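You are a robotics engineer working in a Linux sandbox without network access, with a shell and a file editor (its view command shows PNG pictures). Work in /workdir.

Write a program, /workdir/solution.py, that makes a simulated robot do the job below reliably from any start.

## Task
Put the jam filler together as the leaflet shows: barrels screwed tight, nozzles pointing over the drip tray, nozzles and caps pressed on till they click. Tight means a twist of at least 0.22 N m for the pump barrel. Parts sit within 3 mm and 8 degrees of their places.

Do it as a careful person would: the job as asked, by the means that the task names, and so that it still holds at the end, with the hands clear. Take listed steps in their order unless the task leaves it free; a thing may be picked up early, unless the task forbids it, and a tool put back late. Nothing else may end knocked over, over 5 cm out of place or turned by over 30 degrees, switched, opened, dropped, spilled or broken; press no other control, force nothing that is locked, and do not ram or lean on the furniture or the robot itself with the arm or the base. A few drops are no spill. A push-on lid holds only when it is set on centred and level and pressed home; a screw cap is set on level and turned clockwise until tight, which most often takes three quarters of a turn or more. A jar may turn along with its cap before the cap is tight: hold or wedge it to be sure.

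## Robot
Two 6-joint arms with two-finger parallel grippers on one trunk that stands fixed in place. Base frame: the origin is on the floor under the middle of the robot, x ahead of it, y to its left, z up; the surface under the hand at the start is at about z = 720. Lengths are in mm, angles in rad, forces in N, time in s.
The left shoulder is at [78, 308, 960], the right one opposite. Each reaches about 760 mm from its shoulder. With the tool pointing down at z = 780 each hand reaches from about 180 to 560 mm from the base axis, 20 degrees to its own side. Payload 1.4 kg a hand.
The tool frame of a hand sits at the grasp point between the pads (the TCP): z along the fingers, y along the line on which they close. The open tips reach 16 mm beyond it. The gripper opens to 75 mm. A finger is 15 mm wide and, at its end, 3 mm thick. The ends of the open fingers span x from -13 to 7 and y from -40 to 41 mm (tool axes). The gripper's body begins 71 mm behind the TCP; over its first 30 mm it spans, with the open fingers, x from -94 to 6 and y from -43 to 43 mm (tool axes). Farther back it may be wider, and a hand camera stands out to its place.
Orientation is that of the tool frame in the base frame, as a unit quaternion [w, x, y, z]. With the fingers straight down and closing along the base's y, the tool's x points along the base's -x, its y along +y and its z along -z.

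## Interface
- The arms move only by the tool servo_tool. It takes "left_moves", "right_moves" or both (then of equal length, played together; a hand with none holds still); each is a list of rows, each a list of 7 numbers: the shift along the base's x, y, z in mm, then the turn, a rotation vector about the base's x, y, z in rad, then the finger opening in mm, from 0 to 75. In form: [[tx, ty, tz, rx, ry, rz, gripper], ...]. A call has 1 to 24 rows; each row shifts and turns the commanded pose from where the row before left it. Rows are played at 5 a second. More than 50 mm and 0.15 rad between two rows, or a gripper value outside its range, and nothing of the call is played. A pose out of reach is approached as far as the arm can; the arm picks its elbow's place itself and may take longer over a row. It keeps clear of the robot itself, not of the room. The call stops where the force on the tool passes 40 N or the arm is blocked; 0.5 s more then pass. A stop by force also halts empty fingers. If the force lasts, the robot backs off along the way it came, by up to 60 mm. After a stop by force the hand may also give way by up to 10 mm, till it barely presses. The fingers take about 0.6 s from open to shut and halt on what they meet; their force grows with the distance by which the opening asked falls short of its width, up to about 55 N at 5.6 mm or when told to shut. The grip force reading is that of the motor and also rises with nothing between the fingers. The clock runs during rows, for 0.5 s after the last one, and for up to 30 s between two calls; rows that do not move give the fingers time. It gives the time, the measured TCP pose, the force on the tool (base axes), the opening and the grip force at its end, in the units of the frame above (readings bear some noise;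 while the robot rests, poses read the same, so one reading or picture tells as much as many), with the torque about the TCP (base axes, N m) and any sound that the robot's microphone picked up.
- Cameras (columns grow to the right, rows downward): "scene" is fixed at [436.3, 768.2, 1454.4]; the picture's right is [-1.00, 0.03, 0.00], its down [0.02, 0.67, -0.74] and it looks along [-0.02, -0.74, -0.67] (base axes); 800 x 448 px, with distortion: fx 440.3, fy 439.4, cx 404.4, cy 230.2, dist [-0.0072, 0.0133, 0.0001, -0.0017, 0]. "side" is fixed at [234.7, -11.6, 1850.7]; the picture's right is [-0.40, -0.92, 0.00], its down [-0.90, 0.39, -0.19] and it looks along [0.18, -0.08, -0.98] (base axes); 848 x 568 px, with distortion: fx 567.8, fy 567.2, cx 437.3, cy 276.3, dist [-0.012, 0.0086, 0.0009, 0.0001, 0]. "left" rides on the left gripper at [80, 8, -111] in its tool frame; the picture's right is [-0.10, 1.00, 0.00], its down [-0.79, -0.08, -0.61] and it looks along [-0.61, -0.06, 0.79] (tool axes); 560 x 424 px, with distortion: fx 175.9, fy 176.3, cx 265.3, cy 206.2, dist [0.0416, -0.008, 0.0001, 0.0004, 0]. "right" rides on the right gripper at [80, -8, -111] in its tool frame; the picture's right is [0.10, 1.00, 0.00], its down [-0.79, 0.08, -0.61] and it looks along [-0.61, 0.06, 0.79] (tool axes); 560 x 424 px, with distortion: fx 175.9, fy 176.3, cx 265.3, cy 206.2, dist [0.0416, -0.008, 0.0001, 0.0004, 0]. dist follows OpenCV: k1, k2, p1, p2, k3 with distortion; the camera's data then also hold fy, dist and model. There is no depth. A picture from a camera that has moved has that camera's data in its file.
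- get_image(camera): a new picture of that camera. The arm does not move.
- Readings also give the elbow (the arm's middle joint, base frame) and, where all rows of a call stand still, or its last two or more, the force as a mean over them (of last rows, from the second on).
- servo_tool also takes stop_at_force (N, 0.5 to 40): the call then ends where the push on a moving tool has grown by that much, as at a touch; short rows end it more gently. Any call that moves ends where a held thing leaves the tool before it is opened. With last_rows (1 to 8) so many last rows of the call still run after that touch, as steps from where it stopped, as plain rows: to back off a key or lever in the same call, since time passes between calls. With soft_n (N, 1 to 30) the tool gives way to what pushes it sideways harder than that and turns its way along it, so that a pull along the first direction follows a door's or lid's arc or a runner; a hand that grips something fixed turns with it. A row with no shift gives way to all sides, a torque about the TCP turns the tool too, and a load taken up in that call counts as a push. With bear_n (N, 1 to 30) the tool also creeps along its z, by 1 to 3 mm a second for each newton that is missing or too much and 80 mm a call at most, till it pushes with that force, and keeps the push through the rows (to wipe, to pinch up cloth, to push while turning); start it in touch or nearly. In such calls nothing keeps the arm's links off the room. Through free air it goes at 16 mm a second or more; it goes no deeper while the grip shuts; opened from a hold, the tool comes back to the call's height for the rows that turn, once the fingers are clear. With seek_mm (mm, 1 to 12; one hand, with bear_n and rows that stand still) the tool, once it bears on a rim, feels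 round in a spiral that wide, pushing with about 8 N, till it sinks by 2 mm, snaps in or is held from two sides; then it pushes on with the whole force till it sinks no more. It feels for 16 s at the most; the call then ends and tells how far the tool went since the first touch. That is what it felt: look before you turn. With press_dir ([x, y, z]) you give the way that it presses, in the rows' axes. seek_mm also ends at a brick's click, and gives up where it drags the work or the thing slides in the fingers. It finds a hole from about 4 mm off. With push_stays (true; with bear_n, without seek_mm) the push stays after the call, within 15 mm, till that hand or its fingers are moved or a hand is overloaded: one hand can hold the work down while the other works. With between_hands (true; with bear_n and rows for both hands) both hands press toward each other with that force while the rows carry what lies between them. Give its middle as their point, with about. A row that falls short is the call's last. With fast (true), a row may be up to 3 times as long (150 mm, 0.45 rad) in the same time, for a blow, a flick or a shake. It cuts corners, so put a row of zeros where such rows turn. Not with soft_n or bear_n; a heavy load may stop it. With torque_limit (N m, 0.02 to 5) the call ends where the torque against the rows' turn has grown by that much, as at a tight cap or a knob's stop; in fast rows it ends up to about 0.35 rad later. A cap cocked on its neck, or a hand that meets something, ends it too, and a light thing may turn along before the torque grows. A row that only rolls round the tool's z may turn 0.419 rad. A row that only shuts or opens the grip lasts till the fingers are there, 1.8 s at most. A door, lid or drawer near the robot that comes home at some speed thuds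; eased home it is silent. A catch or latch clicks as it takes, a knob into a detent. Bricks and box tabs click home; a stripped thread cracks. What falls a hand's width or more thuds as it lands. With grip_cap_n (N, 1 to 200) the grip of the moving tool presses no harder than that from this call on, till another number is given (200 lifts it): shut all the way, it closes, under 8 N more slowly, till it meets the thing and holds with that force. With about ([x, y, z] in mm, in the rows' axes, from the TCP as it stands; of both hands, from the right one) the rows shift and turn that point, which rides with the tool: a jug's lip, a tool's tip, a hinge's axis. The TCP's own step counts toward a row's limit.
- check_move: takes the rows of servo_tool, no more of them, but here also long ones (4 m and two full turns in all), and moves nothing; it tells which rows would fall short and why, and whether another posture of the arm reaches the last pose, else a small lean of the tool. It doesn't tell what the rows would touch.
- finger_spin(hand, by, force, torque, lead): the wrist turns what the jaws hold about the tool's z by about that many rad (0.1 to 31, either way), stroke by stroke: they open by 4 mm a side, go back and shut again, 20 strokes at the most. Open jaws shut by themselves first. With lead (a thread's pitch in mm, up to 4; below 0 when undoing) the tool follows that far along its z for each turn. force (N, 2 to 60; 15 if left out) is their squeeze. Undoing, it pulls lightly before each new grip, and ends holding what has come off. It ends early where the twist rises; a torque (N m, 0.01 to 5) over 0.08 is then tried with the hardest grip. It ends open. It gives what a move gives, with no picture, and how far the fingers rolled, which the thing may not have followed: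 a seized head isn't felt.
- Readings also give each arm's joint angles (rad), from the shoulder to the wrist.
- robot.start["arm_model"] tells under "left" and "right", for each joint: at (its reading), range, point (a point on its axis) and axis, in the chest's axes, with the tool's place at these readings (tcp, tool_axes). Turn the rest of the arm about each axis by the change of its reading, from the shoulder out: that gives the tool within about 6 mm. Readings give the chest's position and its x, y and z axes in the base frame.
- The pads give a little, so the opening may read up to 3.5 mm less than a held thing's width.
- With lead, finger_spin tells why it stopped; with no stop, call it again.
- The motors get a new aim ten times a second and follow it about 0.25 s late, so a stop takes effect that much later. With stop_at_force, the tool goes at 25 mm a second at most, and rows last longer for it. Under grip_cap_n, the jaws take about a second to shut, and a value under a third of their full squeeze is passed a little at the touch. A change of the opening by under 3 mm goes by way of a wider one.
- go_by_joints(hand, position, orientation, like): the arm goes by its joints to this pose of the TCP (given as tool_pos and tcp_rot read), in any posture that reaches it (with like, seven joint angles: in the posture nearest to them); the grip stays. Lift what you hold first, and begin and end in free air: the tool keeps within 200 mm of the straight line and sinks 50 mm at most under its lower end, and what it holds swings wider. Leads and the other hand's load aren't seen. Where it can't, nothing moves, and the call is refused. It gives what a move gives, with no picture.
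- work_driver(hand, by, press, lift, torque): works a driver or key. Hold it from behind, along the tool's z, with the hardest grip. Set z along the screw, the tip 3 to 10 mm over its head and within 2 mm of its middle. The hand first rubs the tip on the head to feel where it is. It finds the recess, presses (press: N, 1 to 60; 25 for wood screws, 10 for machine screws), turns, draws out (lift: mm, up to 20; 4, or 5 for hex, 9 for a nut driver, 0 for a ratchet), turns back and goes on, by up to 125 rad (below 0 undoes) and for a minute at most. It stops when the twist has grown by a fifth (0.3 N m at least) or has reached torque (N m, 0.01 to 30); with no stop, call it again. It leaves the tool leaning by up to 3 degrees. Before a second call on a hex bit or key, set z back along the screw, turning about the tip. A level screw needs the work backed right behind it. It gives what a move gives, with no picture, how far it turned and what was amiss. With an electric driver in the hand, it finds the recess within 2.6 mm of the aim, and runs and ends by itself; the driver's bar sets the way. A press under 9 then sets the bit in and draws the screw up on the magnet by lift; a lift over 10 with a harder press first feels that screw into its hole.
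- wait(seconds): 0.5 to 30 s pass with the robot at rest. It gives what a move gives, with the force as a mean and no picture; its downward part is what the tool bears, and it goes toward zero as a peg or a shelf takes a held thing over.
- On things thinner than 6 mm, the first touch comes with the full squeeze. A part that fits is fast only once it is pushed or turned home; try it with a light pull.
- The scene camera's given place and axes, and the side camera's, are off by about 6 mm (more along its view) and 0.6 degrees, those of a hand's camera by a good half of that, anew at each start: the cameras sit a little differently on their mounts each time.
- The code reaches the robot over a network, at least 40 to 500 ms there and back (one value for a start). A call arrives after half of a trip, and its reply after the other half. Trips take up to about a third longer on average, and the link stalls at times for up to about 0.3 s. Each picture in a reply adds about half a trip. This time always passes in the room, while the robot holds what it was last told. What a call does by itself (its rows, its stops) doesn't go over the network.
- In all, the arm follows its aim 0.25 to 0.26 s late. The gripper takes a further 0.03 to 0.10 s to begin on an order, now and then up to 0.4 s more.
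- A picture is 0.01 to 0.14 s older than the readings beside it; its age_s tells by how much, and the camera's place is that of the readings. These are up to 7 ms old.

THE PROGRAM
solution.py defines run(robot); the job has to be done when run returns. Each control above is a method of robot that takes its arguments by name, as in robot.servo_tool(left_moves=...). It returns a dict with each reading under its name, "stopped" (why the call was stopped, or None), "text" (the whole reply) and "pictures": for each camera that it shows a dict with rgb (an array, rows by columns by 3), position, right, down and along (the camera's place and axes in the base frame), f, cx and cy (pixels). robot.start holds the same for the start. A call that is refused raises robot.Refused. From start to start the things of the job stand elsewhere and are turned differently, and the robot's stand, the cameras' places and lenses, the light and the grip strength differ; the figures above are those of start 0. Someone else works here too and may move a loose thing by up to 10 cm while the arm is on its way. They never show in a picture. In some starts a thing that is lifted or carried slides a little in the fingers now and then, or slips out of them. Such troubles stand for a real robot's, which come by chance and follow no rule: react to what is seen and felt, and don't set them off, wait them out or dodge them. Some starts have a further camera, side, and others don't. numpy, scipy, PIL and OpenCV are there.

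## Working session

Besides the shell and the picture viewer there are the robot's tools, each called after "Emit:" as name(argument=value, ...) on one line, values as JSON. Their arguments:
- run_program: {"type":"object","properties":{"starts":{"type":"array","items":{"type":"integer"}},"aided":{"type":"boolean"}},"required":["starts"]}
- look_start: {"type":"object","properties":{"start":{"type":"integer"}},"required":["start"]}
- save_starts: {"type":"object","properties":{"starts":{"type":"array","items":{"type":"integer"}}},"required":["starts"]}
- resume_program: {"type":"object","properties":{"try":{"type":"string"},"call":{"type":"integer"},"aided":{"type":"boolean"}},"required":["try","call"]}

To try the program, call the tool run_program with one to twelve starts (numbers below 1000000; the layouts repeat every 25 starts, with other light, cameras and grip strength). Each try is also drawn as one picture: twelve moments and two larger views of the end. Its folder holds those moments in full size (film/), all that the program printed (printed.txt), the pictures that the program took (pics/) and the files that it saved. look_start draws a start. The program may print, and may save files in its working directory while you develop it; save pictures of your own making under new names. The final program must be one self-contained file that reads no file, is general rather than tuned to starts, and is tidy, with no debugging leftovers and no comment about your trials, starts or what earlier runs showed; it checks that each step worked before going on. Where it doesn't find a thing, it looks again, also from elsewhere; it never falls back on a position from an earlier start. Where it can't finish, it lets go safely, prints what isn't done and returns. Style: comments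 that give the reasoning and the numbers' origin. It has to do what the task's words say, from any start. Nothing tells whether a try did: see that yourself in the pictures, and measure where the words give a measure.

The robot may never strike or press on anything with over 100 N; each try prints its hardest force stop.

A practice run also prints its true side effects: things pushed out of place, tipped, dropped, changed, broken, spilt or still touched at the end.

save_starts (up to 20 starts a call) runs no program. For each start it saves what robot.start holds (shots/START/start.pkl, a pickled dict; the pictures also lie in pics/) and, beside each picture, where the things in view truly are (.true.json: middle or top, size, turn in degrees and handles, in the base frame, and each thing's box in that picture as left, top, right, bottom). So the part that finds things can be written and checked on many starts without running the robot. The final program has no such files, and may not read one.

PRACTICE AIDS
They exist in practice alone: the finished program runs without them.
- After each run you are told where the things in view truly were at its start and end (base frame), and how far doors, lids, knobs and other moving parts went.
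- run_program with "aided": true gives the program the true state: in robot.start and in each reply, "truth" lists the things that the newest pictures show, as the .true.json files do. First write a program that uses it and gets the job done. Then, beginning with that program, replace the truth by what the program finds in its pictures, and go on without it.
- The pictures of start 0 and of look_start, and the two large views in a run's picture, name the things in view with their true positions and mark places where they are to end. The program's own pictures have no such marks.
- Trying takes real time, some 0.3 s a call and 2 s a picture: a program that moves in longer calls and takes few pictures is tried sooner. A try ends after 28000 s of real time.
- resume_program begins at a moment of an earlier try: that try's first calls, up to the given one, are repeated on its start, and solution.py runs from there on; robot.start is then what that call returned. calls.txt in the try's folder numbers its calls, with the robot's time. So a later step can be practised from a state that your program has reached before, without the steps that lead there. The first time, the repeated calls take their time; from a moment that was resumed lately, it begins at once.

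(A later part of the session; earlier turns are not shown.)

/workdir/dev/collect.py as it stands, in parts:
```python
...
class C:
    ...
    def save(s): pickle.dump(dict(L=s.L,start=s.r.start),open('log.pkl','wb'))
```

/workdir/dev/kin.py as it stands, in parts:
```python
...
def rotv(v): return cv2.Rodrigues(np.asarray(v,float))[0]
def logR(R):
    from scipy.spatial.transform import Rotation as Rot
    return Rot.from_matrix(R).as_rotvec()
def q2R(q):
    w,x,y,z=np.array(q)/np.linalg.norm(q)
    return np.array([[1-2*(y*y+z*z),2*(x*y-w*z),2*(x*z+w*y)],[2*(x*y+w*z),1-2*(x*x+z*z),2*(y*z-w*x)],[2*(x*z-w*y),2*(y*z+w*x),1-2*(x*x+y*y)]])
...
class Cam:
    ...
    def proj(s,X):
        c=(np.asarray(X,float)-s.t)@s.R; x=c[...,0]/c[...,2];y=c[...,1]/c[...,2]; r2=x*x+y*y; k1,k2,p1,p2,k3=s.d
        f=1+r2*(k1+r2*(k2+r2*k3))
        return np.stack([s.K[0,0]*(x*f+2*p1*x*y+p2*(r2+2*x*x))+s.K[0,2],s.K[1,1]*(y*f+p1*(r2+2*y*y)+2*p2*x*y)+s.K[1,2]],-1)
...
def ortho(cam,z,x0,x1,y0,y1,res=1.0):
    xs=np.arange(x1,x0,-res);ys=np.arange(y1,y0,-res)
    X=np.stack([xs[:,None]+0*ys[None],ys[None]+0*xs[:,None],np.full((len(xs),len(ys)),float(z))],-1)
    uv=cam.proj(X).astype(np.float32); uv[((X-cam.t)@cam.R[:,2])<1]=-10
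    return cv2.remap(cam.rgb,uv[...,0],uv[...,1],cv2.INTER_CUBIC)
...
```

```bash
cd /workdir/dev; cat > geo.py <<'EOF'
# offline parametric geometry + edge measurement (calibration tool)
from kin import *
from scipy.spatial import ConvexHull
import json,os
G=dict(pl_x0=-125,pl_x1=108,pl_y=97,pl_z=6,bl_x0=-58,bl_x1=100,bl_y=86,bl_z=37,
 nk_y=60,nk_ri=12.5,nk_ro=16.5,nk_z=57,nz_x=-40.6,nz_y=21.4,nz_ri=6.5,nz_ro=11,nz_z=50,hp_x=72,hp_ri=15.5,hp_ro=21,hp_z=54,
 rb_y=60,rb_w=3,rb_x0=-105,rb_x1=-73,rb_z=12,rf_x=-120,rk_x=-61,rf_y=30,
 va_r=11.5,va_z=9,va_kr=6.5,va_h=20, ri_ri=17.5,ri_ro=23,ri_h=8,
 pi_r=16.5,pi_z=14,pi_rr=6,pi_z2=76,pi_tr=4,pi_h=98,
 ba_cr=23.5,ba_cz=15,ba_r=20.5,ba_ri=17,ba_h=70, ca_r=11.5,ca_z=19,ca_tr=9,ca_h=22,
 br_x=75,br_y=11,br_z=6,br_hx=30,br_hy=11,br_h=24,br_ox=60,br_or=5,
 tr_x=55,tr_y=25,tr_h=18,
 li_sr=41,li_z0=8,li_r=48,li_z1=12,li_kr=10,li_h=32,
 fo_r=40,fo_z=4,fo_sr=4.5,fo_z2=42,fo_kr=9,fo_h=60,
 ho_nr=15,ho_z0=20,ho_z1=45,ho_r=45.5,ho_h=118,
 no_z0=12,no_r=10.5,no_h=34,no_sz=24,no_sr=3.5,no_l=63.5,
 ra_x0=-90,ra_x1=25,ra_y=88,ra_z=4,ra_nx=-70,ra_ny=62,ra_hr=21,ra_hz=24,ra_nr=11,ra_nz=20)
if os.path.exists('/workdir/dev/G.json'): G.update(json.load(open('/workdir/dev/G.json')))
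class Shape:
    def __init__(s): s.rows=[];s.lab=[];s.tubes=[];s.boxes=[]
    def add(s,lab,C,T,r=0.,slope=0.,side=0.):
        n=len(C); s.rows.append(np.c_[C,np.broadcast_to(T,(n,3)),np.broadcast_to(r,n),np.full(n,slope),np.full(n,side)]); s.lab+=[lab]*n
    def circle(s,lab,r,z,x=0,y=0,n=32):
        a=(np.arange(n)+.5)*2*np.pi/n; s.add(lab,np.c_[x+r*np.cos(a),y+r*np.sin(a),np.full(n,z)],np.c_[-np.sin(a),np.cos(a),0*a])
    def line(s,lab,a,b,n):
        a=np.array(a,float);b=np.array(b,float); t=((np.arange(n)+1)/(n+1))[:,None]; s.add(lab,a+t*(b-a),(b-a)/np.linalg.norm(b-a))
    def flank(s,lab,a,b,r0,r1,n):
        a=np.array(a,float);b=np.array(b,float); t=((np.arange(n)+1)/(n+1)); L=np.linalg.norm(b-a)
        for sd in(-1,1): s.add(lab,a+t[:,None]*(b-a),(b-a)/L,r0+t*(r1-r0),(r1-r0)/L,sd)
    def tube(s,lab,ri,ro,z0,z1,x=0,y=0,n=32,m=4,bottom=True):
        s.tubes.append((x,y,ri,ro,z0,z1)); s.circle(lab+'.top',ro,z1,x,y,n)
        if bottom: s.circle(lab+'.bot',ro,z0,x,y,n)
        if ri: s.circle(lab+'.in',ri,z1,x,y,n)
        if m: s.flank(lab+'.side',(x,y,z0),(x,y,z1),ro,ro,m)
    def box(s,lab,x0,x1,y0,y1,z0,z1,nx=20,ny=20,nz=0):
        s.boxes.append((x0,y0,z0,x1,y1,z1))
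        for z,l in((z0,'.bot'),(z1,'.top')):
            for y in(y0,y1): s.line(lab+l,(x0,y,z),(x1,y,z),nx)
            for x in(x0,x1): s.line(lab+l,(x,y0,z),(x,y1,z),ny)
        if nz:
            for x in(x0,x1):
                for y in(y0,y1): s.line(lab+'.side',(x,y,z0),(x,y,z1),nz)
    def done(s):
        s.E=np.vstack(s.rows); s.lab=np.array(s.lab); s.tubes=np.array(s.tubes,float).reshape(-1,6); s.boxes=np.array(s.boxes,float).reshape(-1,6); return s
    def points(s,eye):
        C,T,r,sl,sd=s.E[:,:3],s.E[:,3:6],s.E[:,6],s.E[:,7],s.E[:,8]
        d=eye-C; h=(d*T).sum(1); u=d-h[:,None]*T; D=np.linalg.norm(u,axis=1)+1e-9; u/=D[:,None]
        c=np.clip((r+sl*h)/D,-1,1); rad=c[:,None]*u+(sd*np.sqrt(1-c*c))[:,None]*np.cross(T,u)
        return C+r[:,None]*rad,T+sl[:,None]*rad
    def hides(s,eye,P,e=0.5):
        d=P-eye; d[np.abs(d)<1e-9]=1e-9; hit=np.zeros(len(P),bool)
        for x,y,ri,ro,z0,z1 in s.tubes:
            a=(z0+e-eye[2])/d[:,2];b=(z1-e-eye[2])/d[:,2]; t0=np.maximum(np.minimum(a,b),0);t1=np.minimum(np.maximum(a,b),1)
            o=eye[:2]-(x,y); A=(d[:,:2]**2).sum(1);B=d[:,:2]@o;Cc=o@o
            f=lambda t:A*t*t+2*B*t+Cc
            hit|=(t0<t1)&(f(np.clip(-B/A,t0,t1))<(ro-e)**2)&((ri==0)|(np.maximum(f(t0),f(t1))>(ri+e)**2))
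        for bx in s.boxes:
            a=(bx[:3]+e-eye)/d;b=(bx[3:]-e-eye)/d
            hit|=np.maximum(np.minimum(a,b).max(1),0)<np.minimum(np.maximum(a,b).min(1),1)
        return hit
def build(kind,G):
    g=type('g',(),G); s=Shape()
    if kind=='base':
        s.box('plate',g.pl_x0,g.pl_x1,-g.pl_y,g.pl_y,0,g.pl_z,40,40); s.box('block',g.bl_x0,g.bl_x1,-g.bl_y,g.bl_y,g.pl_z,g.bl_z,36,36,5)
        for sg in(-1,1):
            s.tube('neck',g.nk_ri,g.nk_ro,g.bl_z,g.nk_z,0,sg*g.nk_y); s.tube('nsock',g.nz_ri,g.nz_ro,g.bl_z,g.nz_z,g.nz_x,sg*g.nz_y,20,3)
            s.box('rib',g.rb_x0,g.rb_x1,sg*g.rb_y-g.rb_w,sg*g.rb_y+g.rb_w,g.pl_z,g.rb_z,7,1)
        for x in(g.rf_x,g.rk_x): s.box('rib',x-g.rb_w,x+g.rb_w,-g.rf_y,g.rf_y,g.pl_z,g.rb_z,1,12)
        s.tube('hsock',g.hp_ri,g.hp_ro,g.bl_z,g.hp_z,g.hp_x,0)
    if kind=='rack':
        s.box('rack',g.ra_x0,g.ra_x1,-g.ra_y,g.ra_y,0,g.ra_z,24,30); s.tube('rh',0,g.ra_hr,g.ra_z,g.ra_hz)
        for sg in(-1,1): s.tube('rn',0,g.ra_nr,g.ra_z,g.ra_nz,g.ra_nx,sg*g.ra_ny,20,3)
    if kind=='valve': s.tube('va',0,g.va_r,0,g.va_z,n=24,m=2); s.tube('vak',0,g.va_kr,g.va_z,g.va_h,n=16,m=3)
    if kind=='ring': s.tube('ring',g.ri_ri,g.ri_ro,0,g.ri_h,n=40,m=2); s.circle('ring.inb',g.ri_ri,0)
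    if kind=='piston': s.tube('pih',0,g.pi_r,0,g.pi_z,m=3); s.tube('pir',0,g.pi_rr,g.pi_z,g.pi_z2,n=12,m=14); s.tube('pit',0,g.pi_tr,g.pi_z2,g.pi_h,n=10,m=5)
    if kind=='barrel': s.tube('bac',g.ba_ri,g.ba_cr,0,g.ba_cz,n=40,m=3); s.tube('bat',g.ba_ri,g.ba_r,g.ba_cz,g.ba_h,n=40,m=12)
    if kind=='cap':
        s.tube('cap',0,g.ca_r,0,g.ca_z,n=24,m=4); s.tubes.append((0,0,0,g.ca_tr,g.ca_z-2,g.ca_h)); s.circle('cap.t',g.ca_tr,g.ca_h,n=20)
    if kind=='bar':
        s.box('bar',-g.br_x,g.br_x,-g.br_y,g.br_y,0,g.br_z,32,4); s.box('handle',-g.br_hx,g.br_hx,-g.br_hy,g.br_hy,g.br_z,g.br_h,14,4,3)
        for sg in(-1,1): s.circle('hole',g.br_or,g.br_z,sg*g.br_ox,0,14)
    if kind=='tray': s.box('tray',-g.tr_x,g.tr_x,-g.tr_y,g.tr_y,0,g.tr_h,22,10,3)
    if kind=='lid': s.tube('lis',0,g.li_sr,0,g.li_z0,n=48,m=0); s.tube('lid',0,g.li_r,g.li_z0,g.li_z1,n=60,m=0); s.tube('lik',0,g.li_kr,g.li_z1,g.li_h,n=20)
    if kind=='follower': s.tube('fop',0,g.fo_r,0,g.fo_z,n=56,m=0); s.tube('fos',0,g.fo_sr,g.fo_z,g.fo_z2,n=10,m=8); s.tube('fok',0,g.fo_kr,g.fo_z2,g.fo_h,n=20)
    if kind=='hopper':
        s.tube('hon',0,g.ho_nr,0,g.ho_z0,n=24); s.flank('hocone',(0,0,g.ho_z0),(0,0,g.ho_z1),g.ho_nr,g.ho_r,8); s.tube('hop',g.ho_r-2.5,g.ho_r,g.ho_z1,g.ho_h,n=60,m=14)
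        s.tubes.append((0,0,0,30,(g.ho_z0+g.ho_z1)/2,g.ho_z1))
    if kind=='nozzle':
        s.tube('noh',0,g.no_r,g.no_z0,g.no_h,n=24,m=5); s.flank('spout',(-g.no_r,0,g.no_sz),(-g.no_l+6,0,g.no_sz),g.no_sr,g.no_sr,10)
    return s.done()
PRE=dict(base=('pl','bl','nk','nz','hp','rb','rf','rk'),rack=('ra',),valve=('va',),ring=('ri',),piston=('pi',),barrel=('ba',),cap=('ca',),bar=('br',),tray=('tr',),lid=('li',),follower=('fo',),hopper=('ho',),nozzle=('no',))
NAME={'drip tray':'tray','pump valve':'valve','seal ring':'ring','piston':'piston','push bar':'bar','jam hopper':'hopper','follower plate':'follower','hopper lid':'lid','pump barrel':'barrel','piston cap':'cap','filling nozzle':'nozzle'}
def Rz(a): return rotv([0,0,a])
def hand_hulls(w,m=3):
    H=[]
    for sg in(-1,1):
        y=w/2-m
        pts=[(7+m,y,16+m),(-8-m,y,16+m),(7+m,y+3+2*m,16+m),(-8-m,y+3+2*m,16+m),(7+m,y,-64),(7+m,y+22+2*m,-64),(-80,y,-64),(-80,y+22+2*m,-64)]
        H.append(np.array(pts)*(1,sg,1))
    H.append(np.array([(x,y,z) for x in(-94,9+m) for y in(-48,48) for z in(-90,-58)]))
    H.append(np.array([(x,y,z) for x in(-80,-10) for y in(-34,34) for z in(-190,-80)]))
    return [ConvexHull(h).equations for h in H]
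def hull_hides(eq,eye,P):
    a=eq[:,:3]@eye+eq[:,3]; b=(P-eye)@eq[:,:3].T; b[np.abs(b)<1e-9]=1e-9; t=-a/b
    return np.maximum(np.where(b<0,t,-1).max(1),0)<np.minimum(np.where(b>0,t,2).min(1),1)
def samples(cam,things,SH,hand=None):
    """things: list of dict(kind,R,t). returns arrays"""
    out=[]; h,w=cam.rgb.shape[:2]
    for i,o in enumerate(things):
        P,T=SH[o['kind']].points(o['R'].T@(cam.t-o['t'])); X=P@o['R'].T+o['t']; T=T@o['R'].T
        c=(X-cam.t)@cam.R; ok=(c[:,2]>15)&(np.abs(c[:,:2])<2*c[:,2:]).all(1); idx=np.flatnonzero(ok)
        if not len(idx): continue
        uv=cam.proj(X[idx]); ok=(uv>4).all(1)&(uv<(w-5,h-5)).all(1); idx=idx[ok]
        out.append(np.c_[np.full(len(idx),i),idx,X[idx],T[idx]])
    A=np.vstack(out); X=A[:,2:5]; vis=np.ones(len(X),bool)
    for o in things:
        k=np.flatnonzero(vis); vis[k]&=~SH[o['kind']].hides(o['R'].T@(cam.t-o['t']),(X[k]-o['t'])@o['R'])
    if hand:
        p,R,wd=hand
        for eq in hand_hulls(wd): vis&=~hull_hides(eq,R.T@(cam.t-p),(X-p)@R)
    A=A[vis]; X=A[:,2:5]; uv=cam.proj(X); t=cam.proj(X+0.1*A[:,5:8])-uv; L=np.linalg.norm(t,axis=1); t/=L[:,None]+1e-12
    return dict(obj=A[:,0].astype(int),idx=A[:,1].astype(int),X=X,uv=uv,n=np.c_[-t[:,1],t[:,0]],ppm=L*10)
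def prep(rgb): return cv2.GaussianBlur(np.sqrt(rgb.astype(np.float32)+8)*16,(0,0),0.5)
def search(img,uv,n,W,sig):
    s=np.arange(-W-1,W+1.01,0.5); t=np.c_[n[:,1],-n[:,0]]; prof=0
    for k in(-1,0,1):
        p=(uv[:,None]+s[None,:,None]*n[:,None]+k*0.9*t[:,None]).astype(np.float32)
        prof=prof+cv2.remap(img,p[...,0],p[...,1],cv2.INTER_CUBIC,borderMode=cv2.BORDER_REPLICATE)/3
    g=np.linalg.norm(prof[:,2:]-prof[:,:-2],axis=2); s=s[1:-1]
    pk=(g[:,1:-1]>=g[:,:-2])&(g[:,1:-1]>g[:,2:]); sc=np.where(pk,g[:,1:-1]*np.exp(-0.5*(s[1:-1]/sig)**2),0)
    j=sc.argmax(1)+1; i=np.arange(len(g)); a,b,c=g[i,j-1],g[i,j],g[i,j+1]
    off=s[j]+0.25*(a-c)/np.minimum(a-2*b+c,-1e-6)
    return off,np.where(sc.max(1)>0,b,0)
def grad3(cam,X,n):
    uv=cam.proj(X); return np.stack([((cam.proj(X+0.01*e)-uv)*n).sum(1)*100 for e in np.eye(3)],1)
def colours(rgb):
    f=rgb.astype(np.float32); f=f/np.median(f.reshape(-1,3),0)*np.median(f); r,g,b=f[...,0],f[...,1],f[...,2]; s=f.max(2)+12
    return dict(red=np.clip((r-np.maximum(g,b))/s*2.5-.3,0,1),green=np.clip((g-np.maximum(r,b))/s*4-.3,0,1),blue=np.clip((b-np.maximum(r,g))/s*4-.5,0,1))
def overlay(cam,S,scale=3,gain=1.6):
    im=cv2.resize(np.clip(cam.rgb*gain,0,255).astype(np.uint8),None,fx=scale,fy=scale,interpolation=cv2.INTER_CUBIC)
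    for p in S['uv']: cv2.circle(im,tuple(((p+.5)*scale*8-4).astype(int)),8,(255,255,0),-1,cv2.LINE_AA,3)
    return im
EOF
cat > ba0.py <<'EOF'
from geo import *
import pickle,sys,glob,copy
def world(start):
    th=[]
    for t in start['truth']:
        k=NAME[t['name']]; c=np.array(t['centre']); y=np.radians(t['yaw']); p=np.array([c[0],c[1],t['foot_top_z'][0]])
        if k=='nozzle': y+=np.pi/2; p+=Rz(y)@[26.5,0,0]
        th.append(dict(kind=k,t=p,R=Rz(y),t0=p.copy()))
    hop=[o for o in th if o['kind']=='hopper'][0]; noz=[o for o in th if o['kind']=='nozzle'][0]
    R=noz['R']; d=R.T@(noz['t']-hop['t'])
    th.append(dict(kind='nozzle',t=hop['t']+R@(d*(1,-1,1)),R=R.copy())); th.append(dict(kind='rack',t=np.r_[hop['t'][:2],720],R=R.copy()))
    return th,d
def coarse(cam,things,hand):
    col=colours(cam.rgb); pts={'red':[],'green':[],'blue':[]}
    for o in things:
        ring=lambda r,z,n:[o['t']+(r*np.cos(a),r*np.sin(a),z) for a in np.arange(n)*2*np.pi/n]
        k=o['kind']
        if k=='ring': pts['red']+=ring(20,5,12)
        if k=='valve': pts['green']+=ring(6,7,6)
        if k=='piston': pts['blue']+=ring(12,8,8)
        if k=='lid': pts['blue']+=ring(42,10,16)
        if k=='follower': pts['green']+=ring(34,3,16)
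        if k=='nozzle': pts['red']+=ring(5,24,6)
        if k=='bar': pts['red']+=[o['t']+o['R']@(x,y,16) for x in(-24,-8,8,24) for y in(-6,6)]
    R0=cam.R.copy(); best=np.zeros(3)
    for step,n,bl in((1.5,5,2.5),(0.5,3,1.0)):
        g=np.arange(-n,n+1)*np.radians(step); W=best+np.stack(np.meshgrid(g,g,g),-1).reshape(-1,3); sc=np.zeros(len(W))
        for c,P in pts.items():
            P=np.array(P); P=P[((P-cam.t)@R0)[:,2]>30]
            if not len(P): continue
            D=P-cam.t; X=cam.t+D-np.cross(W[:,None],D[None]); uv=cam.proj(X).astype(np.float32)
            sc+=cv2.remap(cv2.GaussianBlur(col[c],(0,0),bl),uv[...,0],uv[...,1],cv2.INTER_LINEAR).sum(1)
        best=W[sc.argmax()]
    cam.R=rotv(best)@R0
    return best
def handpose(v):
    c=v['cam']
    if 'mount' not in v: return None
    Rm,tm=v['mount']; R=c.R@Rm.T; return c.t-R@tm,R,v['w']
def fitcam(v,things,SH,sched=((6,3),(4,2),(3,1.2),(2,1)),skip=('base','rack')):
    cam=v['cam']
    for W,sig in sched:
        S=samples(cam,things,SH,handpose(v)); off,st=search(v['img'],S['uv'],S['n'],W,sig)
        use=np.array([things[i]['kind'] not in skip for i in S['obj']])&(st>4)
        g=grad3(cam,S['X'],S['n']); J=-np.c_[g,np.cross(S['X']-cam.t,g)]; x=np.zeros(6)
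        w0=use*np.minimum(st/25,1)**2
        for _ in range(6):
            r=off-J@x; w=w0/(1+(r/(0.35*sig))**2)
            x=np.linalg.solve(J.T@(J*w[:,None])+np.diag([.05]*3+[50]*3),J.T@(w*off))
        cam.t=cam.t+x[:3]; cam.R=rotv(x[3:])@cam.R
    return S,off-J@x,st
def load(run):
    D=pickle.load(open(f'../runs/{run}/log.pkl','rb')); things,d=world(D['start']); V=[]
    for l in D['L']:
        cam=Cam(l['pic']); v=dict(cam=cam,name=l['cam'],given=(cam.R.copy(),cam.t.copy()),read=l['read'],qc=l['qc'])
        if l['cam'] in('left','right'):
            h=l['cam']; R=q2R(l['read'][h+'_tcp_rot']); p=np.array(l['read'][h+'_tool_pos']); v['mount']=(R.T@cam.R,R.T@(cam.t-p)); v['w']=l['read'][h+'_width']
        V.append(v)
    return things,V,d
if __name__=='__main__':
    SH={k:build(k,G) for k in PRE}
    for run in sys.argv[1:]:
        things,V,d=load(run); print(run,d)
        for i,v in enumerate(V):
            v['img']=prep(v['cam'].rgb); coarse(v['cam'],things,None); S,r,st=fitcam(v,things,SH); del v['img']
            if i<8: print(i,v['name'],np.round(v['cam'].t-v['given'][1],1),np.round(np.degrees(logR(v['cam'].R@v['given'][0].T)),1),len(r),round(np.mean((np.abs(r)<.7)&(st>8)),2))
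        pickle.dump((things,V),open(f'/tmp/{run}.pkl','wb'))
EOF
time python3 ba0.py 006_start4 006_start10 006_start22
```

```text
006_start4 [-75.709  55.302   2.   ]
0 scene [-1.7  1.6  5.3] [0.3 0.2 0.4] 2251 0.56
1 side [-2.9 -1.2 -1. ] [ 0.3 -0.   0.1] 2258 0.47
2 left [-7.6  3.6 -1.5] [-4.4  0.3  0.8] 1310 0.44
3 left [-10.8   8.   -6.2] [-4.1  0.1  2.6] 1159 0.47
4 left [-5.5  6.1 -4.3] [-4.2  1.   0.6] 1017 0.37
5 left [-4.5  4.5 -1.5] [-3.6  1.8  1.9] 1053 0.4
6 left [-9.9  1.6 -0.2] [-4.7  0.4  0.9] 1952 0.51
7 left [-7.6 -1.2  0. ] [-4.4  1.5  2.1] 1528 0.59
006_start10 [-75.    56.06   2.  ]
0 scene [-0.1  1.3 -3.9] [ 0.3 -0.3  0.2] 2190 0.64
1 side [-1.   0.9  2. ] [ 0.2 -0.7  0.1] 2213 0.43
2 left [ 2.6 -5.2  3.8] [-0.8 -0.2  0.2] 1490 0.6
3 left [-2.8 -6.  -0.2] [-0.7 -0.5  0.8] 1364 0.51
4 left [ 0.9 -5.5 -0.1] [-1.  -0.   0.3] 918 0.55
5 left [ 1.7 -0.9 -2.5] [-2.  -0.5 -0.1] 1092 0.45
6 left [ 6.1  3.1 -1.7] [-1.2 -1.1  1. ] 1075 0.65
7 left [-0.7 -5.1 -0.8] [-0.8 -0.6  0.6] 1266 0.47
006_start22 [-74.626  54.393   2.   ]
0 scene [-8.2 -0.9 -3.8] [-0.2 -0.3 -0. ] 2214 0.68
1 side [ 4.  -3.3  2.8] [-0.2 -0.2 -0.7] 2287 0.52
2 left [ 2.  -8.8 -2.4] [-0.2  5.6  1.5] 1482 0.43
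3 left [-3.8 -2.8 -3.7] [1.4 4.9 1.4] 1055 0.49
4 left [ 2.6 -1.1 -2.8] [1.1 5.6 1.1] 1071 0.4
5 left [  7.2   9.6 -10.7] [1.9 3.2 1. ] 901 0.59
6 left [-1.8 -0.2 -5.6] [2.2 2.6 2.3] 1472 0.31
7 left [12.7 -2.6 -6. ] [0.9 4.6 1.4] 911 0.62
real	0m41.521s
user	0m37.350s
sys	0m3.435s
```

```bash
cd /workdir/dev; cat > show.py <<'EOF'
from ba0 import *
things,V=pickle.load(open(f'/tmp/{sys.argv[1]}.pkl','rb'))
if not any(o['kind']=='base' for o in things) :
    v=V[int(sys.argv[2])]; o=ortho(v['cam'],757,380,700,-220,220,0.5); save('/tmp/b.png',o)
SH={k:build(k,G) for k in PRE}
ims=[]
for i in sys.argv[2:]:
    v=V[int(i)]; S=samples(v['cam'],things,SH,handpose(v)); ims.append(overlay(v['cam'],S,3)[:720][::-1,::-1])
save('/tmp/a.png',np.vstack(ims),gain=1)
EOF
python3 - <<'EOF'
from ba0 import *
# initial base pose: grid search of the base's edges in the fitted fixed cameras
SH={k:build(k,G) for k in PRE}
for run in ('006_start4','006_start10','006_start22'):
    things,V=pickle.load(open(f'/tmp/{run}.pkl','rb'))
    things=[o for o in things if o['kind']!='base']
    hop=[o for o in things if o['kind']=='hopper'][0]
    b=dict(kind='base',t=np.array([hop['t'][0]-130,hop['t'][1]+240,720]),R=np.eye(3))
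    g=np.arange(-50,51,2.); D=np.stack(np.meshgrid(g,g,[0]),-1).reshape(-1,3); sc=np.zeros(len(D))
    for v in V[:2]+V[28:34]:
        c=v['cam']; S=samples(c,[b],SH); im=cv2.GaussianBlur(c.rgb.astype(np.float32).mean(2),(0,0),1); gx=cv2.Sobel(im,-1,1,0)/8;gy=cv2.Sobel(im,-1,0,1)/8
        k=slice(None,None,2); uv=c.proj(S['X'][k][None]+D[:,None]).astype(np.float32)
        sc+=np.minimum(np.abs(cv2.remap(gx,uv[...,0],uv[...,1],1)*S['n'][k,0]+cv2.remap(gy,uv[...,0],uv[...,1],1)*S['n'][k,1]),5).sum(1)
    b['t']=b['t']+D[sc.argmax()]; print(run,b['t'],sc.max()/np.median(sc)); things.append(b)
    pickle.dump((things,V),open(f'/tmp/{run}.pkl','wb'))
EOF
python3 show.py 006_start4 33 4
```

```text
006_start4 [520. -53. 720.] 1.9845810938548831
006_start10 [518.  -3. 720.] 1.7620721131831354
006_start22 [569.  48. 720.] 1.7859430481027176
```

View /tmp/a.png

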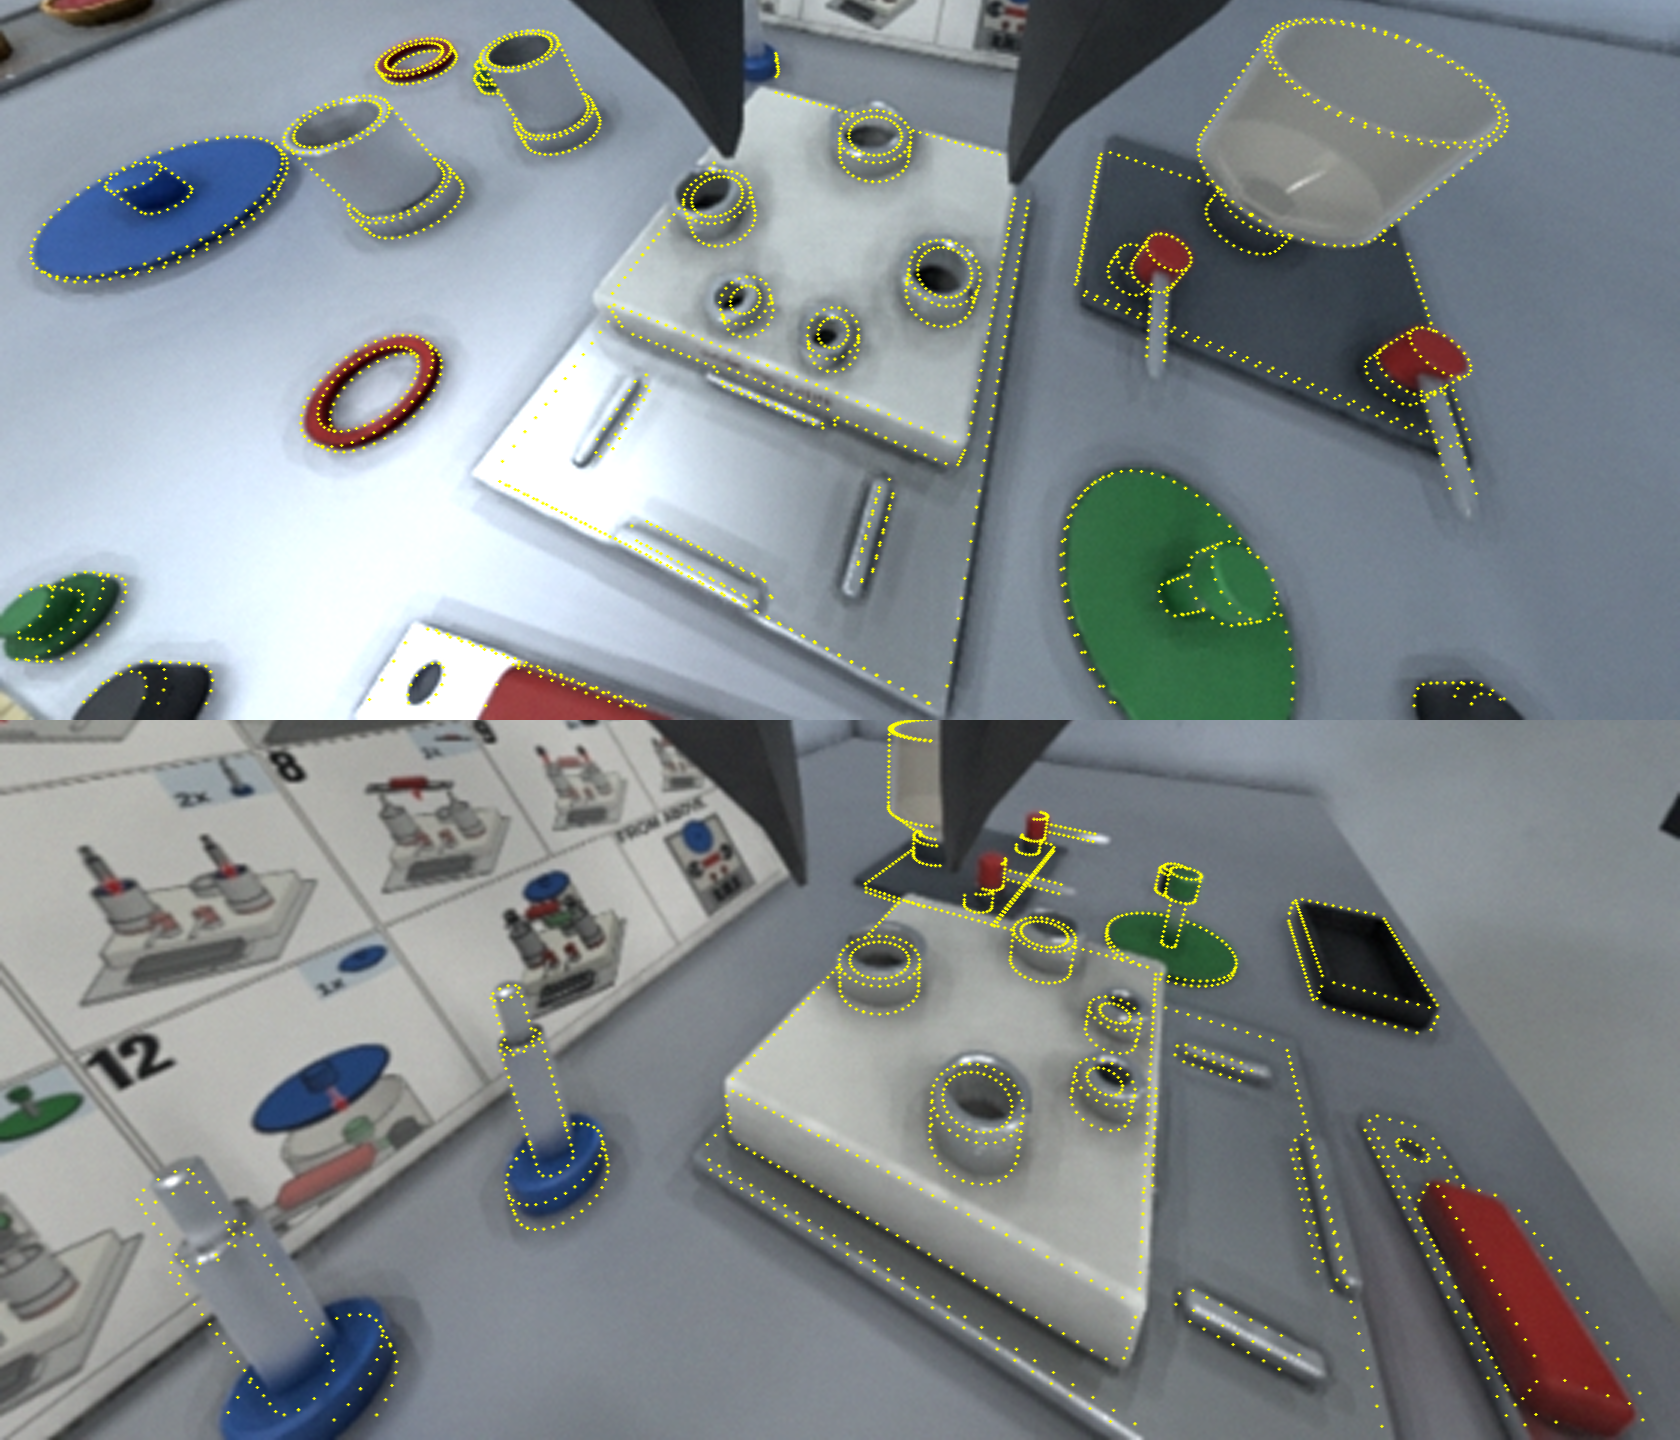

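```bash
cd /workdir/dev; cat > ba1.py <<'EOF'
from ba0 import *
import collections
runs=sys.argv[2:]; sched=eval(sys.argv[1])
W=[pickle.load(open(f'/tmp/{r}.pkl','rb')) for r in runs]
FIX={'ri_h','ri_ro_','br_x','br_h','tr_h','li_h','fo_h','ho_h','ba_h','pi_h','va_h','ca_h','no_h','nk_y_'}
keys=[k for k in G if k not in FIX]; G0=dict(G)
for it,(Wd,sig,geo) in enumerate(sched):
    SH={k:build(k,G) for k in PRE}
    DS={k:[(keys.index(p),build(k,{**G,p:G[p]+0.1})) for p in keys if p[:2] in PRE[k]] for k in PRE}
    n=len(keys); OB=[]
    for things,V in W: OB.append(n); n+=3*len(things)
    data=[]; stats=collections.defaultdict(list)
    for (things,V),ob in zip(W,OB):
        for v in V:
            cam=v['cam']; img=prep(cam.rgb); S=samples(cam,things,SH,handpose(v)); sc=np.clip(np.median(S['ppm']),1,1)
            off,st=search(img,S['uv'],S['n'],Wd,sig); g=grad3(cam,S['X'],S['n'])
            J=np.zeros((len(g),n),np.float32); lab=np.empty(len(g),object)
            for i,o in enumerate(things):
                k=S['obj']==i
                if not k.any(): continue
                J[k,ob+3*i:ob+3*i+2]=g[k,:2]
                if o['kind'] in('base','rack','bar','tray','nozzle'): J[k,ob+3*i+2]=np.cross(S['X'][k]-o['t'],g[k])[:,2]
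                eye=o['R'].T@(cam.t-o['t']); P=SH[o['kind']].points(eye)[0][S['idx'][k]]; lab[k]=SH[o['kind']].lab[S['idx'][k]]
                if geo:
                    for j,sh in DS[o['kind']]: J[k,j]=(((sh.points(eye)[0][S['idx'][k]]-P)@o['R'].T)*g[k]).sum(1)*10
            Jc=-np.c_[g,np.cross(S['X']-cam.t,g)]; w0=(st>4)*np.minimum(st/20,1)**2*np.minimum(S['ppm']*1.5,1)**2
            from scipy import sparse
            data.append([v,sparse.csr_matrix(J),Jc,off,w0,np.zeros(6),lab,S['ppm'],st])
    x=np.zeros(n)
    for _ in range(4):
        H=np.zeros((n,n)); b=np.zeros(n); keep=[]
        for d in data:
            v,J,Jc,off,w0,xc=d[:6]; r=off-J@x-Jc@xc; w=w0/(1+(r/(0.4*sig))**2)
            Hc=np.linalg.inv(Jc.T@(Jc*w[:,None])+np.diag([.02]*3+[20]*3)); B=J.T@(Jc*w[:,None]); bc=Jc.T@(w*off)
            H+=(J.T@J.multiply(w[:,None])).toarray()-B@Hc@B.T; b+=J.T@(w*off)-B@Hc@bc; keep.append((Hc,B,bc))
        for j,k in enumerate(keys): H[j,j]+=1; b[j]+=1*(G0[k]-G[k])
        for (things,V),ob in zip(W,OB):
            for i,o in enumerate(things):
                for a in range(3): H[ob+3*i+a,ob+3*i+a]+=(0.01,0.01,10)[a]
                if 't0' in o:
                    for a in range(2): H[ob+3*i+a,ob+3*i+a]+=30; b[ob+3*i+a]+=30*(o['t0'][a]-o['t'][a])
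        x=np.linalg.solve(H,b)
        for d,(Hc,B,bc) in zip(data,keep): d[5]=Hc@(bc-B.T@x)
    for j,k in enumerate(keys): G[k]+=x[j]
    for (things,V),ob in zip(W,OB):
        for i,o in enumerate(things): o['t'][:2]+=x[ob+3*i:ob+3*i+2]; o['R']=Rz(x[ob+3*i+2])@o['R']
    R=[]
    for v,J,Jc,off,w0,xc,lab,ppm,st in data:
        v['cam'].t=v['cam'].t+xc[:3]; v['cam'].R=rotv(xc[3:])@v['cam'].R; r=off-J@x-Jc@xc; v['q']=np.mean((np.abs(r)<.6)&(st>8)); R.append(v['q'])
    print(it,'inl',np.percentile(R,[0,10,50,90]).round(2),'dG',np.abs(x[:len(keys)]).max().round(2),flush=True)
print({k:round(float(v),1) for k,v in G.items()})
json.dump({k:float(v) for k,v in G.items()},open('G.json','w'))
for r,w in zip(runs,W):
    pickle.dump(w,open(f'/tmp/{r}.pkl','wb')); b=w[0][-1]; print(r,b['t'],np.degrees(logR(b['R'])[2]), 'rms vs truth',np.sqrt(np.mean([np.sum((o['t']-o['t0'])**2) for o in w[0] if 't0' in o])))
L=np.concatenate([d[6] for d in data]); r=np.concatenate([d[3]-d[1]@x-d[2]@d[5] for d in data]); st=np.concatenate([d[8] for d in data]); ppm=np.concatenate([d[7] for d in data])
print(' '.join(f"{l}:{np.mean((np.abs(r[k])<.6)&(st[k]>6)):.2f}/{np.median(st[k]):.0f}" for l in sorted(set(L)) for k in[(L==l)&(ppm>.7)] if k.sum()>20))
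EOF
time python3 ba1.py "[(6,3,0),(5,2.5,0),(5,2.5,1),(4,2,1),(4,2,1),(3,1.5,1),(3,1.5,1),(2,1,1)]" 006_start4 006_start10 006_start22; python3 show.py 006_start4 33 4
```

```text
0 inl [0.19 0.27 0.33 0.39] dG 0.0
1 inl [0.19 0.28 0.34 0.41] dG 0.0
2 inl [0.25 0.37 0.44 0.5 ] dG 5.79
3 inl [0.31 0.43 0.49 0.55] dG 3.14
4 inl [0.35 0.45 0.51 0.56] dG 4.7
5 inl [0.4  0.47 0.53 0.6 ] dG 5.58
6 inl [0.44 0.5  0.57 0.63] dG 1.69
7 inl [0.46 0.52 0.58 0.64] dG 0.87
{'pl_x0': -122.5, 'pl_x1': 108.7, 'pl_y': 99.5, 'pl_z': 12.3, 'bl_x0': -56.3, 'bl_x1': 101.8, 'bl_y': 88.0, 'bl_z': 42.2, 'nk_y': 60.0, 'nk_ri': 12.2, 'nk_ro': 12.3, 'nk_z': 66.3, 'nz_x': -39.9, 'nz_y': 22.0, 'nz_ri': 5.9, 'nz_ro': 5.9, 'nz_z': 58.4, 'hp_x': 72.1, 'hp_ri': 17.0, 'hp_ro': 18.0, 'hp_z': 64.6, 'rb_y': 60.0, 'rb_w': 3.1, 'rb_x0': -105.8, 'rb_x1': -70.8, 'rb_z': 15.9, 'rf_x': -118.1, 'rk_x': -58.5, 'rf_y': 29.5, 'va_r': 11.1, 'va_z': 9.5, 'va_kr': 6.6, 'va_h': 20.0, 'ri_ri': 17.5, 'ri_ro': 22.5, 'ri_h': 8.0, 'pi_r': 15.9, 'pi_z': 15.5, 'pi_rr': 7.0, 'pi_z2': 74.7, 'pi_tr': 4.0, 'pi_h': 98.0, 'ba_cr': 21.2, 'ba_cz': 15.9, 'ba_r': 17.2, 'ba_ri': 17.2, 'ba_h': 70.0, 'ca_r': 11.0, 'ca_z': 18.1, 'ca_tr': 9.0, 'ca_h': 22.0, 'br_x': 75.0, 'br_y': 10.9, 'br_z': 8.1, 'br_hx': 29.6, 'br_hy': 10.2, 'br_h': 24.0, 'br_ox': 60.0, 'br_or': 4.6, 'tr_x': 52.5, 'tr_y': 24.5, 'tr_h': 18.0, 'li_sr': 38.2, 'li_z0': 7.0, 'li_r': 47.7, 'li_z1': 11.6, 'li_kr': 9.3, 'li_h': 32.0, 'fo_r': 40.8, 'fo_z': 3.4, 'fo_sr': 4.9, 'fo_z2': 42.8, 'fo_kr': 8.3, 'fo_h': 60.0, 'ho_nr': 16.3, 'ho_z0': 18.4, 'ho_z1': 41.3, 'ho_r': 45.1, 'ho_h': 118.0, 'no_z0': 13.1, 'no_r': 10.2, 'no_h': 34.0, 'no_sz': 24.0, 'no_sr': 3.7, 'no_l': 63.5, 'ra_x0': -100.0, 'ra_x1': 40.3, 'ra_y': 86.0, 'ra_z': 4.9, 'ra_nx': -74.6, 'ra_ny': 55.7, 'ra_hr': 20.9, 'ra_hz':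 29.0, 'ra_nr': 9.4, 'ra_nz': 22.0}
006_start4 [514.784 -50.246 720.   ] -0.029396100828566495 rms vs truth 0.41068500805154623
006_start10 [514.816  -0.306 720.   ] -0.018530806122242522 rms vs truth 0.3386763880998472
006_start22 [564.739  50.006 720.   ] 0.03787684554415729 rms vs truth 0.37591142933826033
bac.bot:0.18/11 bac.in:0.38/18 bac.side:0.21/6 bac.top:0.46/23 bar.bot:0.56/22 bar.top:0.77/25 bat.bot:0.37/19 bat.in:0.81/33 bat.side:0.03/2 bat.top:0.80/34 block.bot:0.45/17 block.side:0.24/9 block.top:0.78/16 cap.bot:0.85/44 cap.side:0.95/39 cap.t:0.68/24 cap.top:0.53/21 fok.bot:0.43/8 fok.side:0.69/21 fok.top:0.30/18 fop.bot:0.53/22 fop.top:0.55/19 fos.bot:0.26/12 fos.side:0.60/10 handle.bot:0.56/21 handle.side:0.57/22 handle.top:0.55/21 hocone:0.89/25 hole:0.95/45 hop.bot:0.79/25 hop.in:0.42/7 hop.side:0.87/14 hop.top:0.31/6 hsock.bot:0.28/16 hsock.in:0.70/28 hsock.side:0.04/2 hsock.top:0.41/27 lid.bot:0.50/25 lid.top:0.82/25 lik.bot:0.34/18 lik.side:0.69/11 lik.top:0.37/22 lis.bot:0.99/42 neck.bot:0.21/12 neck.in:0.80/34 neck.side:0.15/3 neck.top:0.80/34 noh.bot:0.68/14 noh.side:0.49/14 noh.top:0.71/15 nsock.bot:0.29/11 nsock.in:0.85/45 nsock.side:0.18/6 nsock.top:0.86/45 pih.bot:0.55/28 pih.side:0.86/23 pih.top:0.75/19 pir.bot:0.31/9 pir.side:0.71/11 pir.top:0.54/20 pit.bot:0.44/22 pit.side:0.79/15 pit.top:0.41/16 plate.bot:0.29/19 plate.top:0.42/23 rack.bot:0.43/17 rack.top:0.64/14 rh.bot:0.60/9 rh.top:0.85/27 rib.bot:0.47/27 rib.top:0.77/26 ring.bot:0.61/48 ring.in:0.75/31 ring.inb:0.48/41 ring.side:0.82/38 ring.top:0.83/32 rn.bot:0.44/8 rn.side:0.16/5 rn.top:0.68/14 spout:0.78/31 tray.bot:0.66/24 tray.side:0.45/19 tray.top:0.79/26 va.bot:0.22/35 va.side:0.84/29 va.top:0.75/21 vak.bot:0.40/15 vak.side:0.48/15 vak.top:0.85/24
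real	2m17.982s
user	2m14.931s
sys	0m2.495s
```

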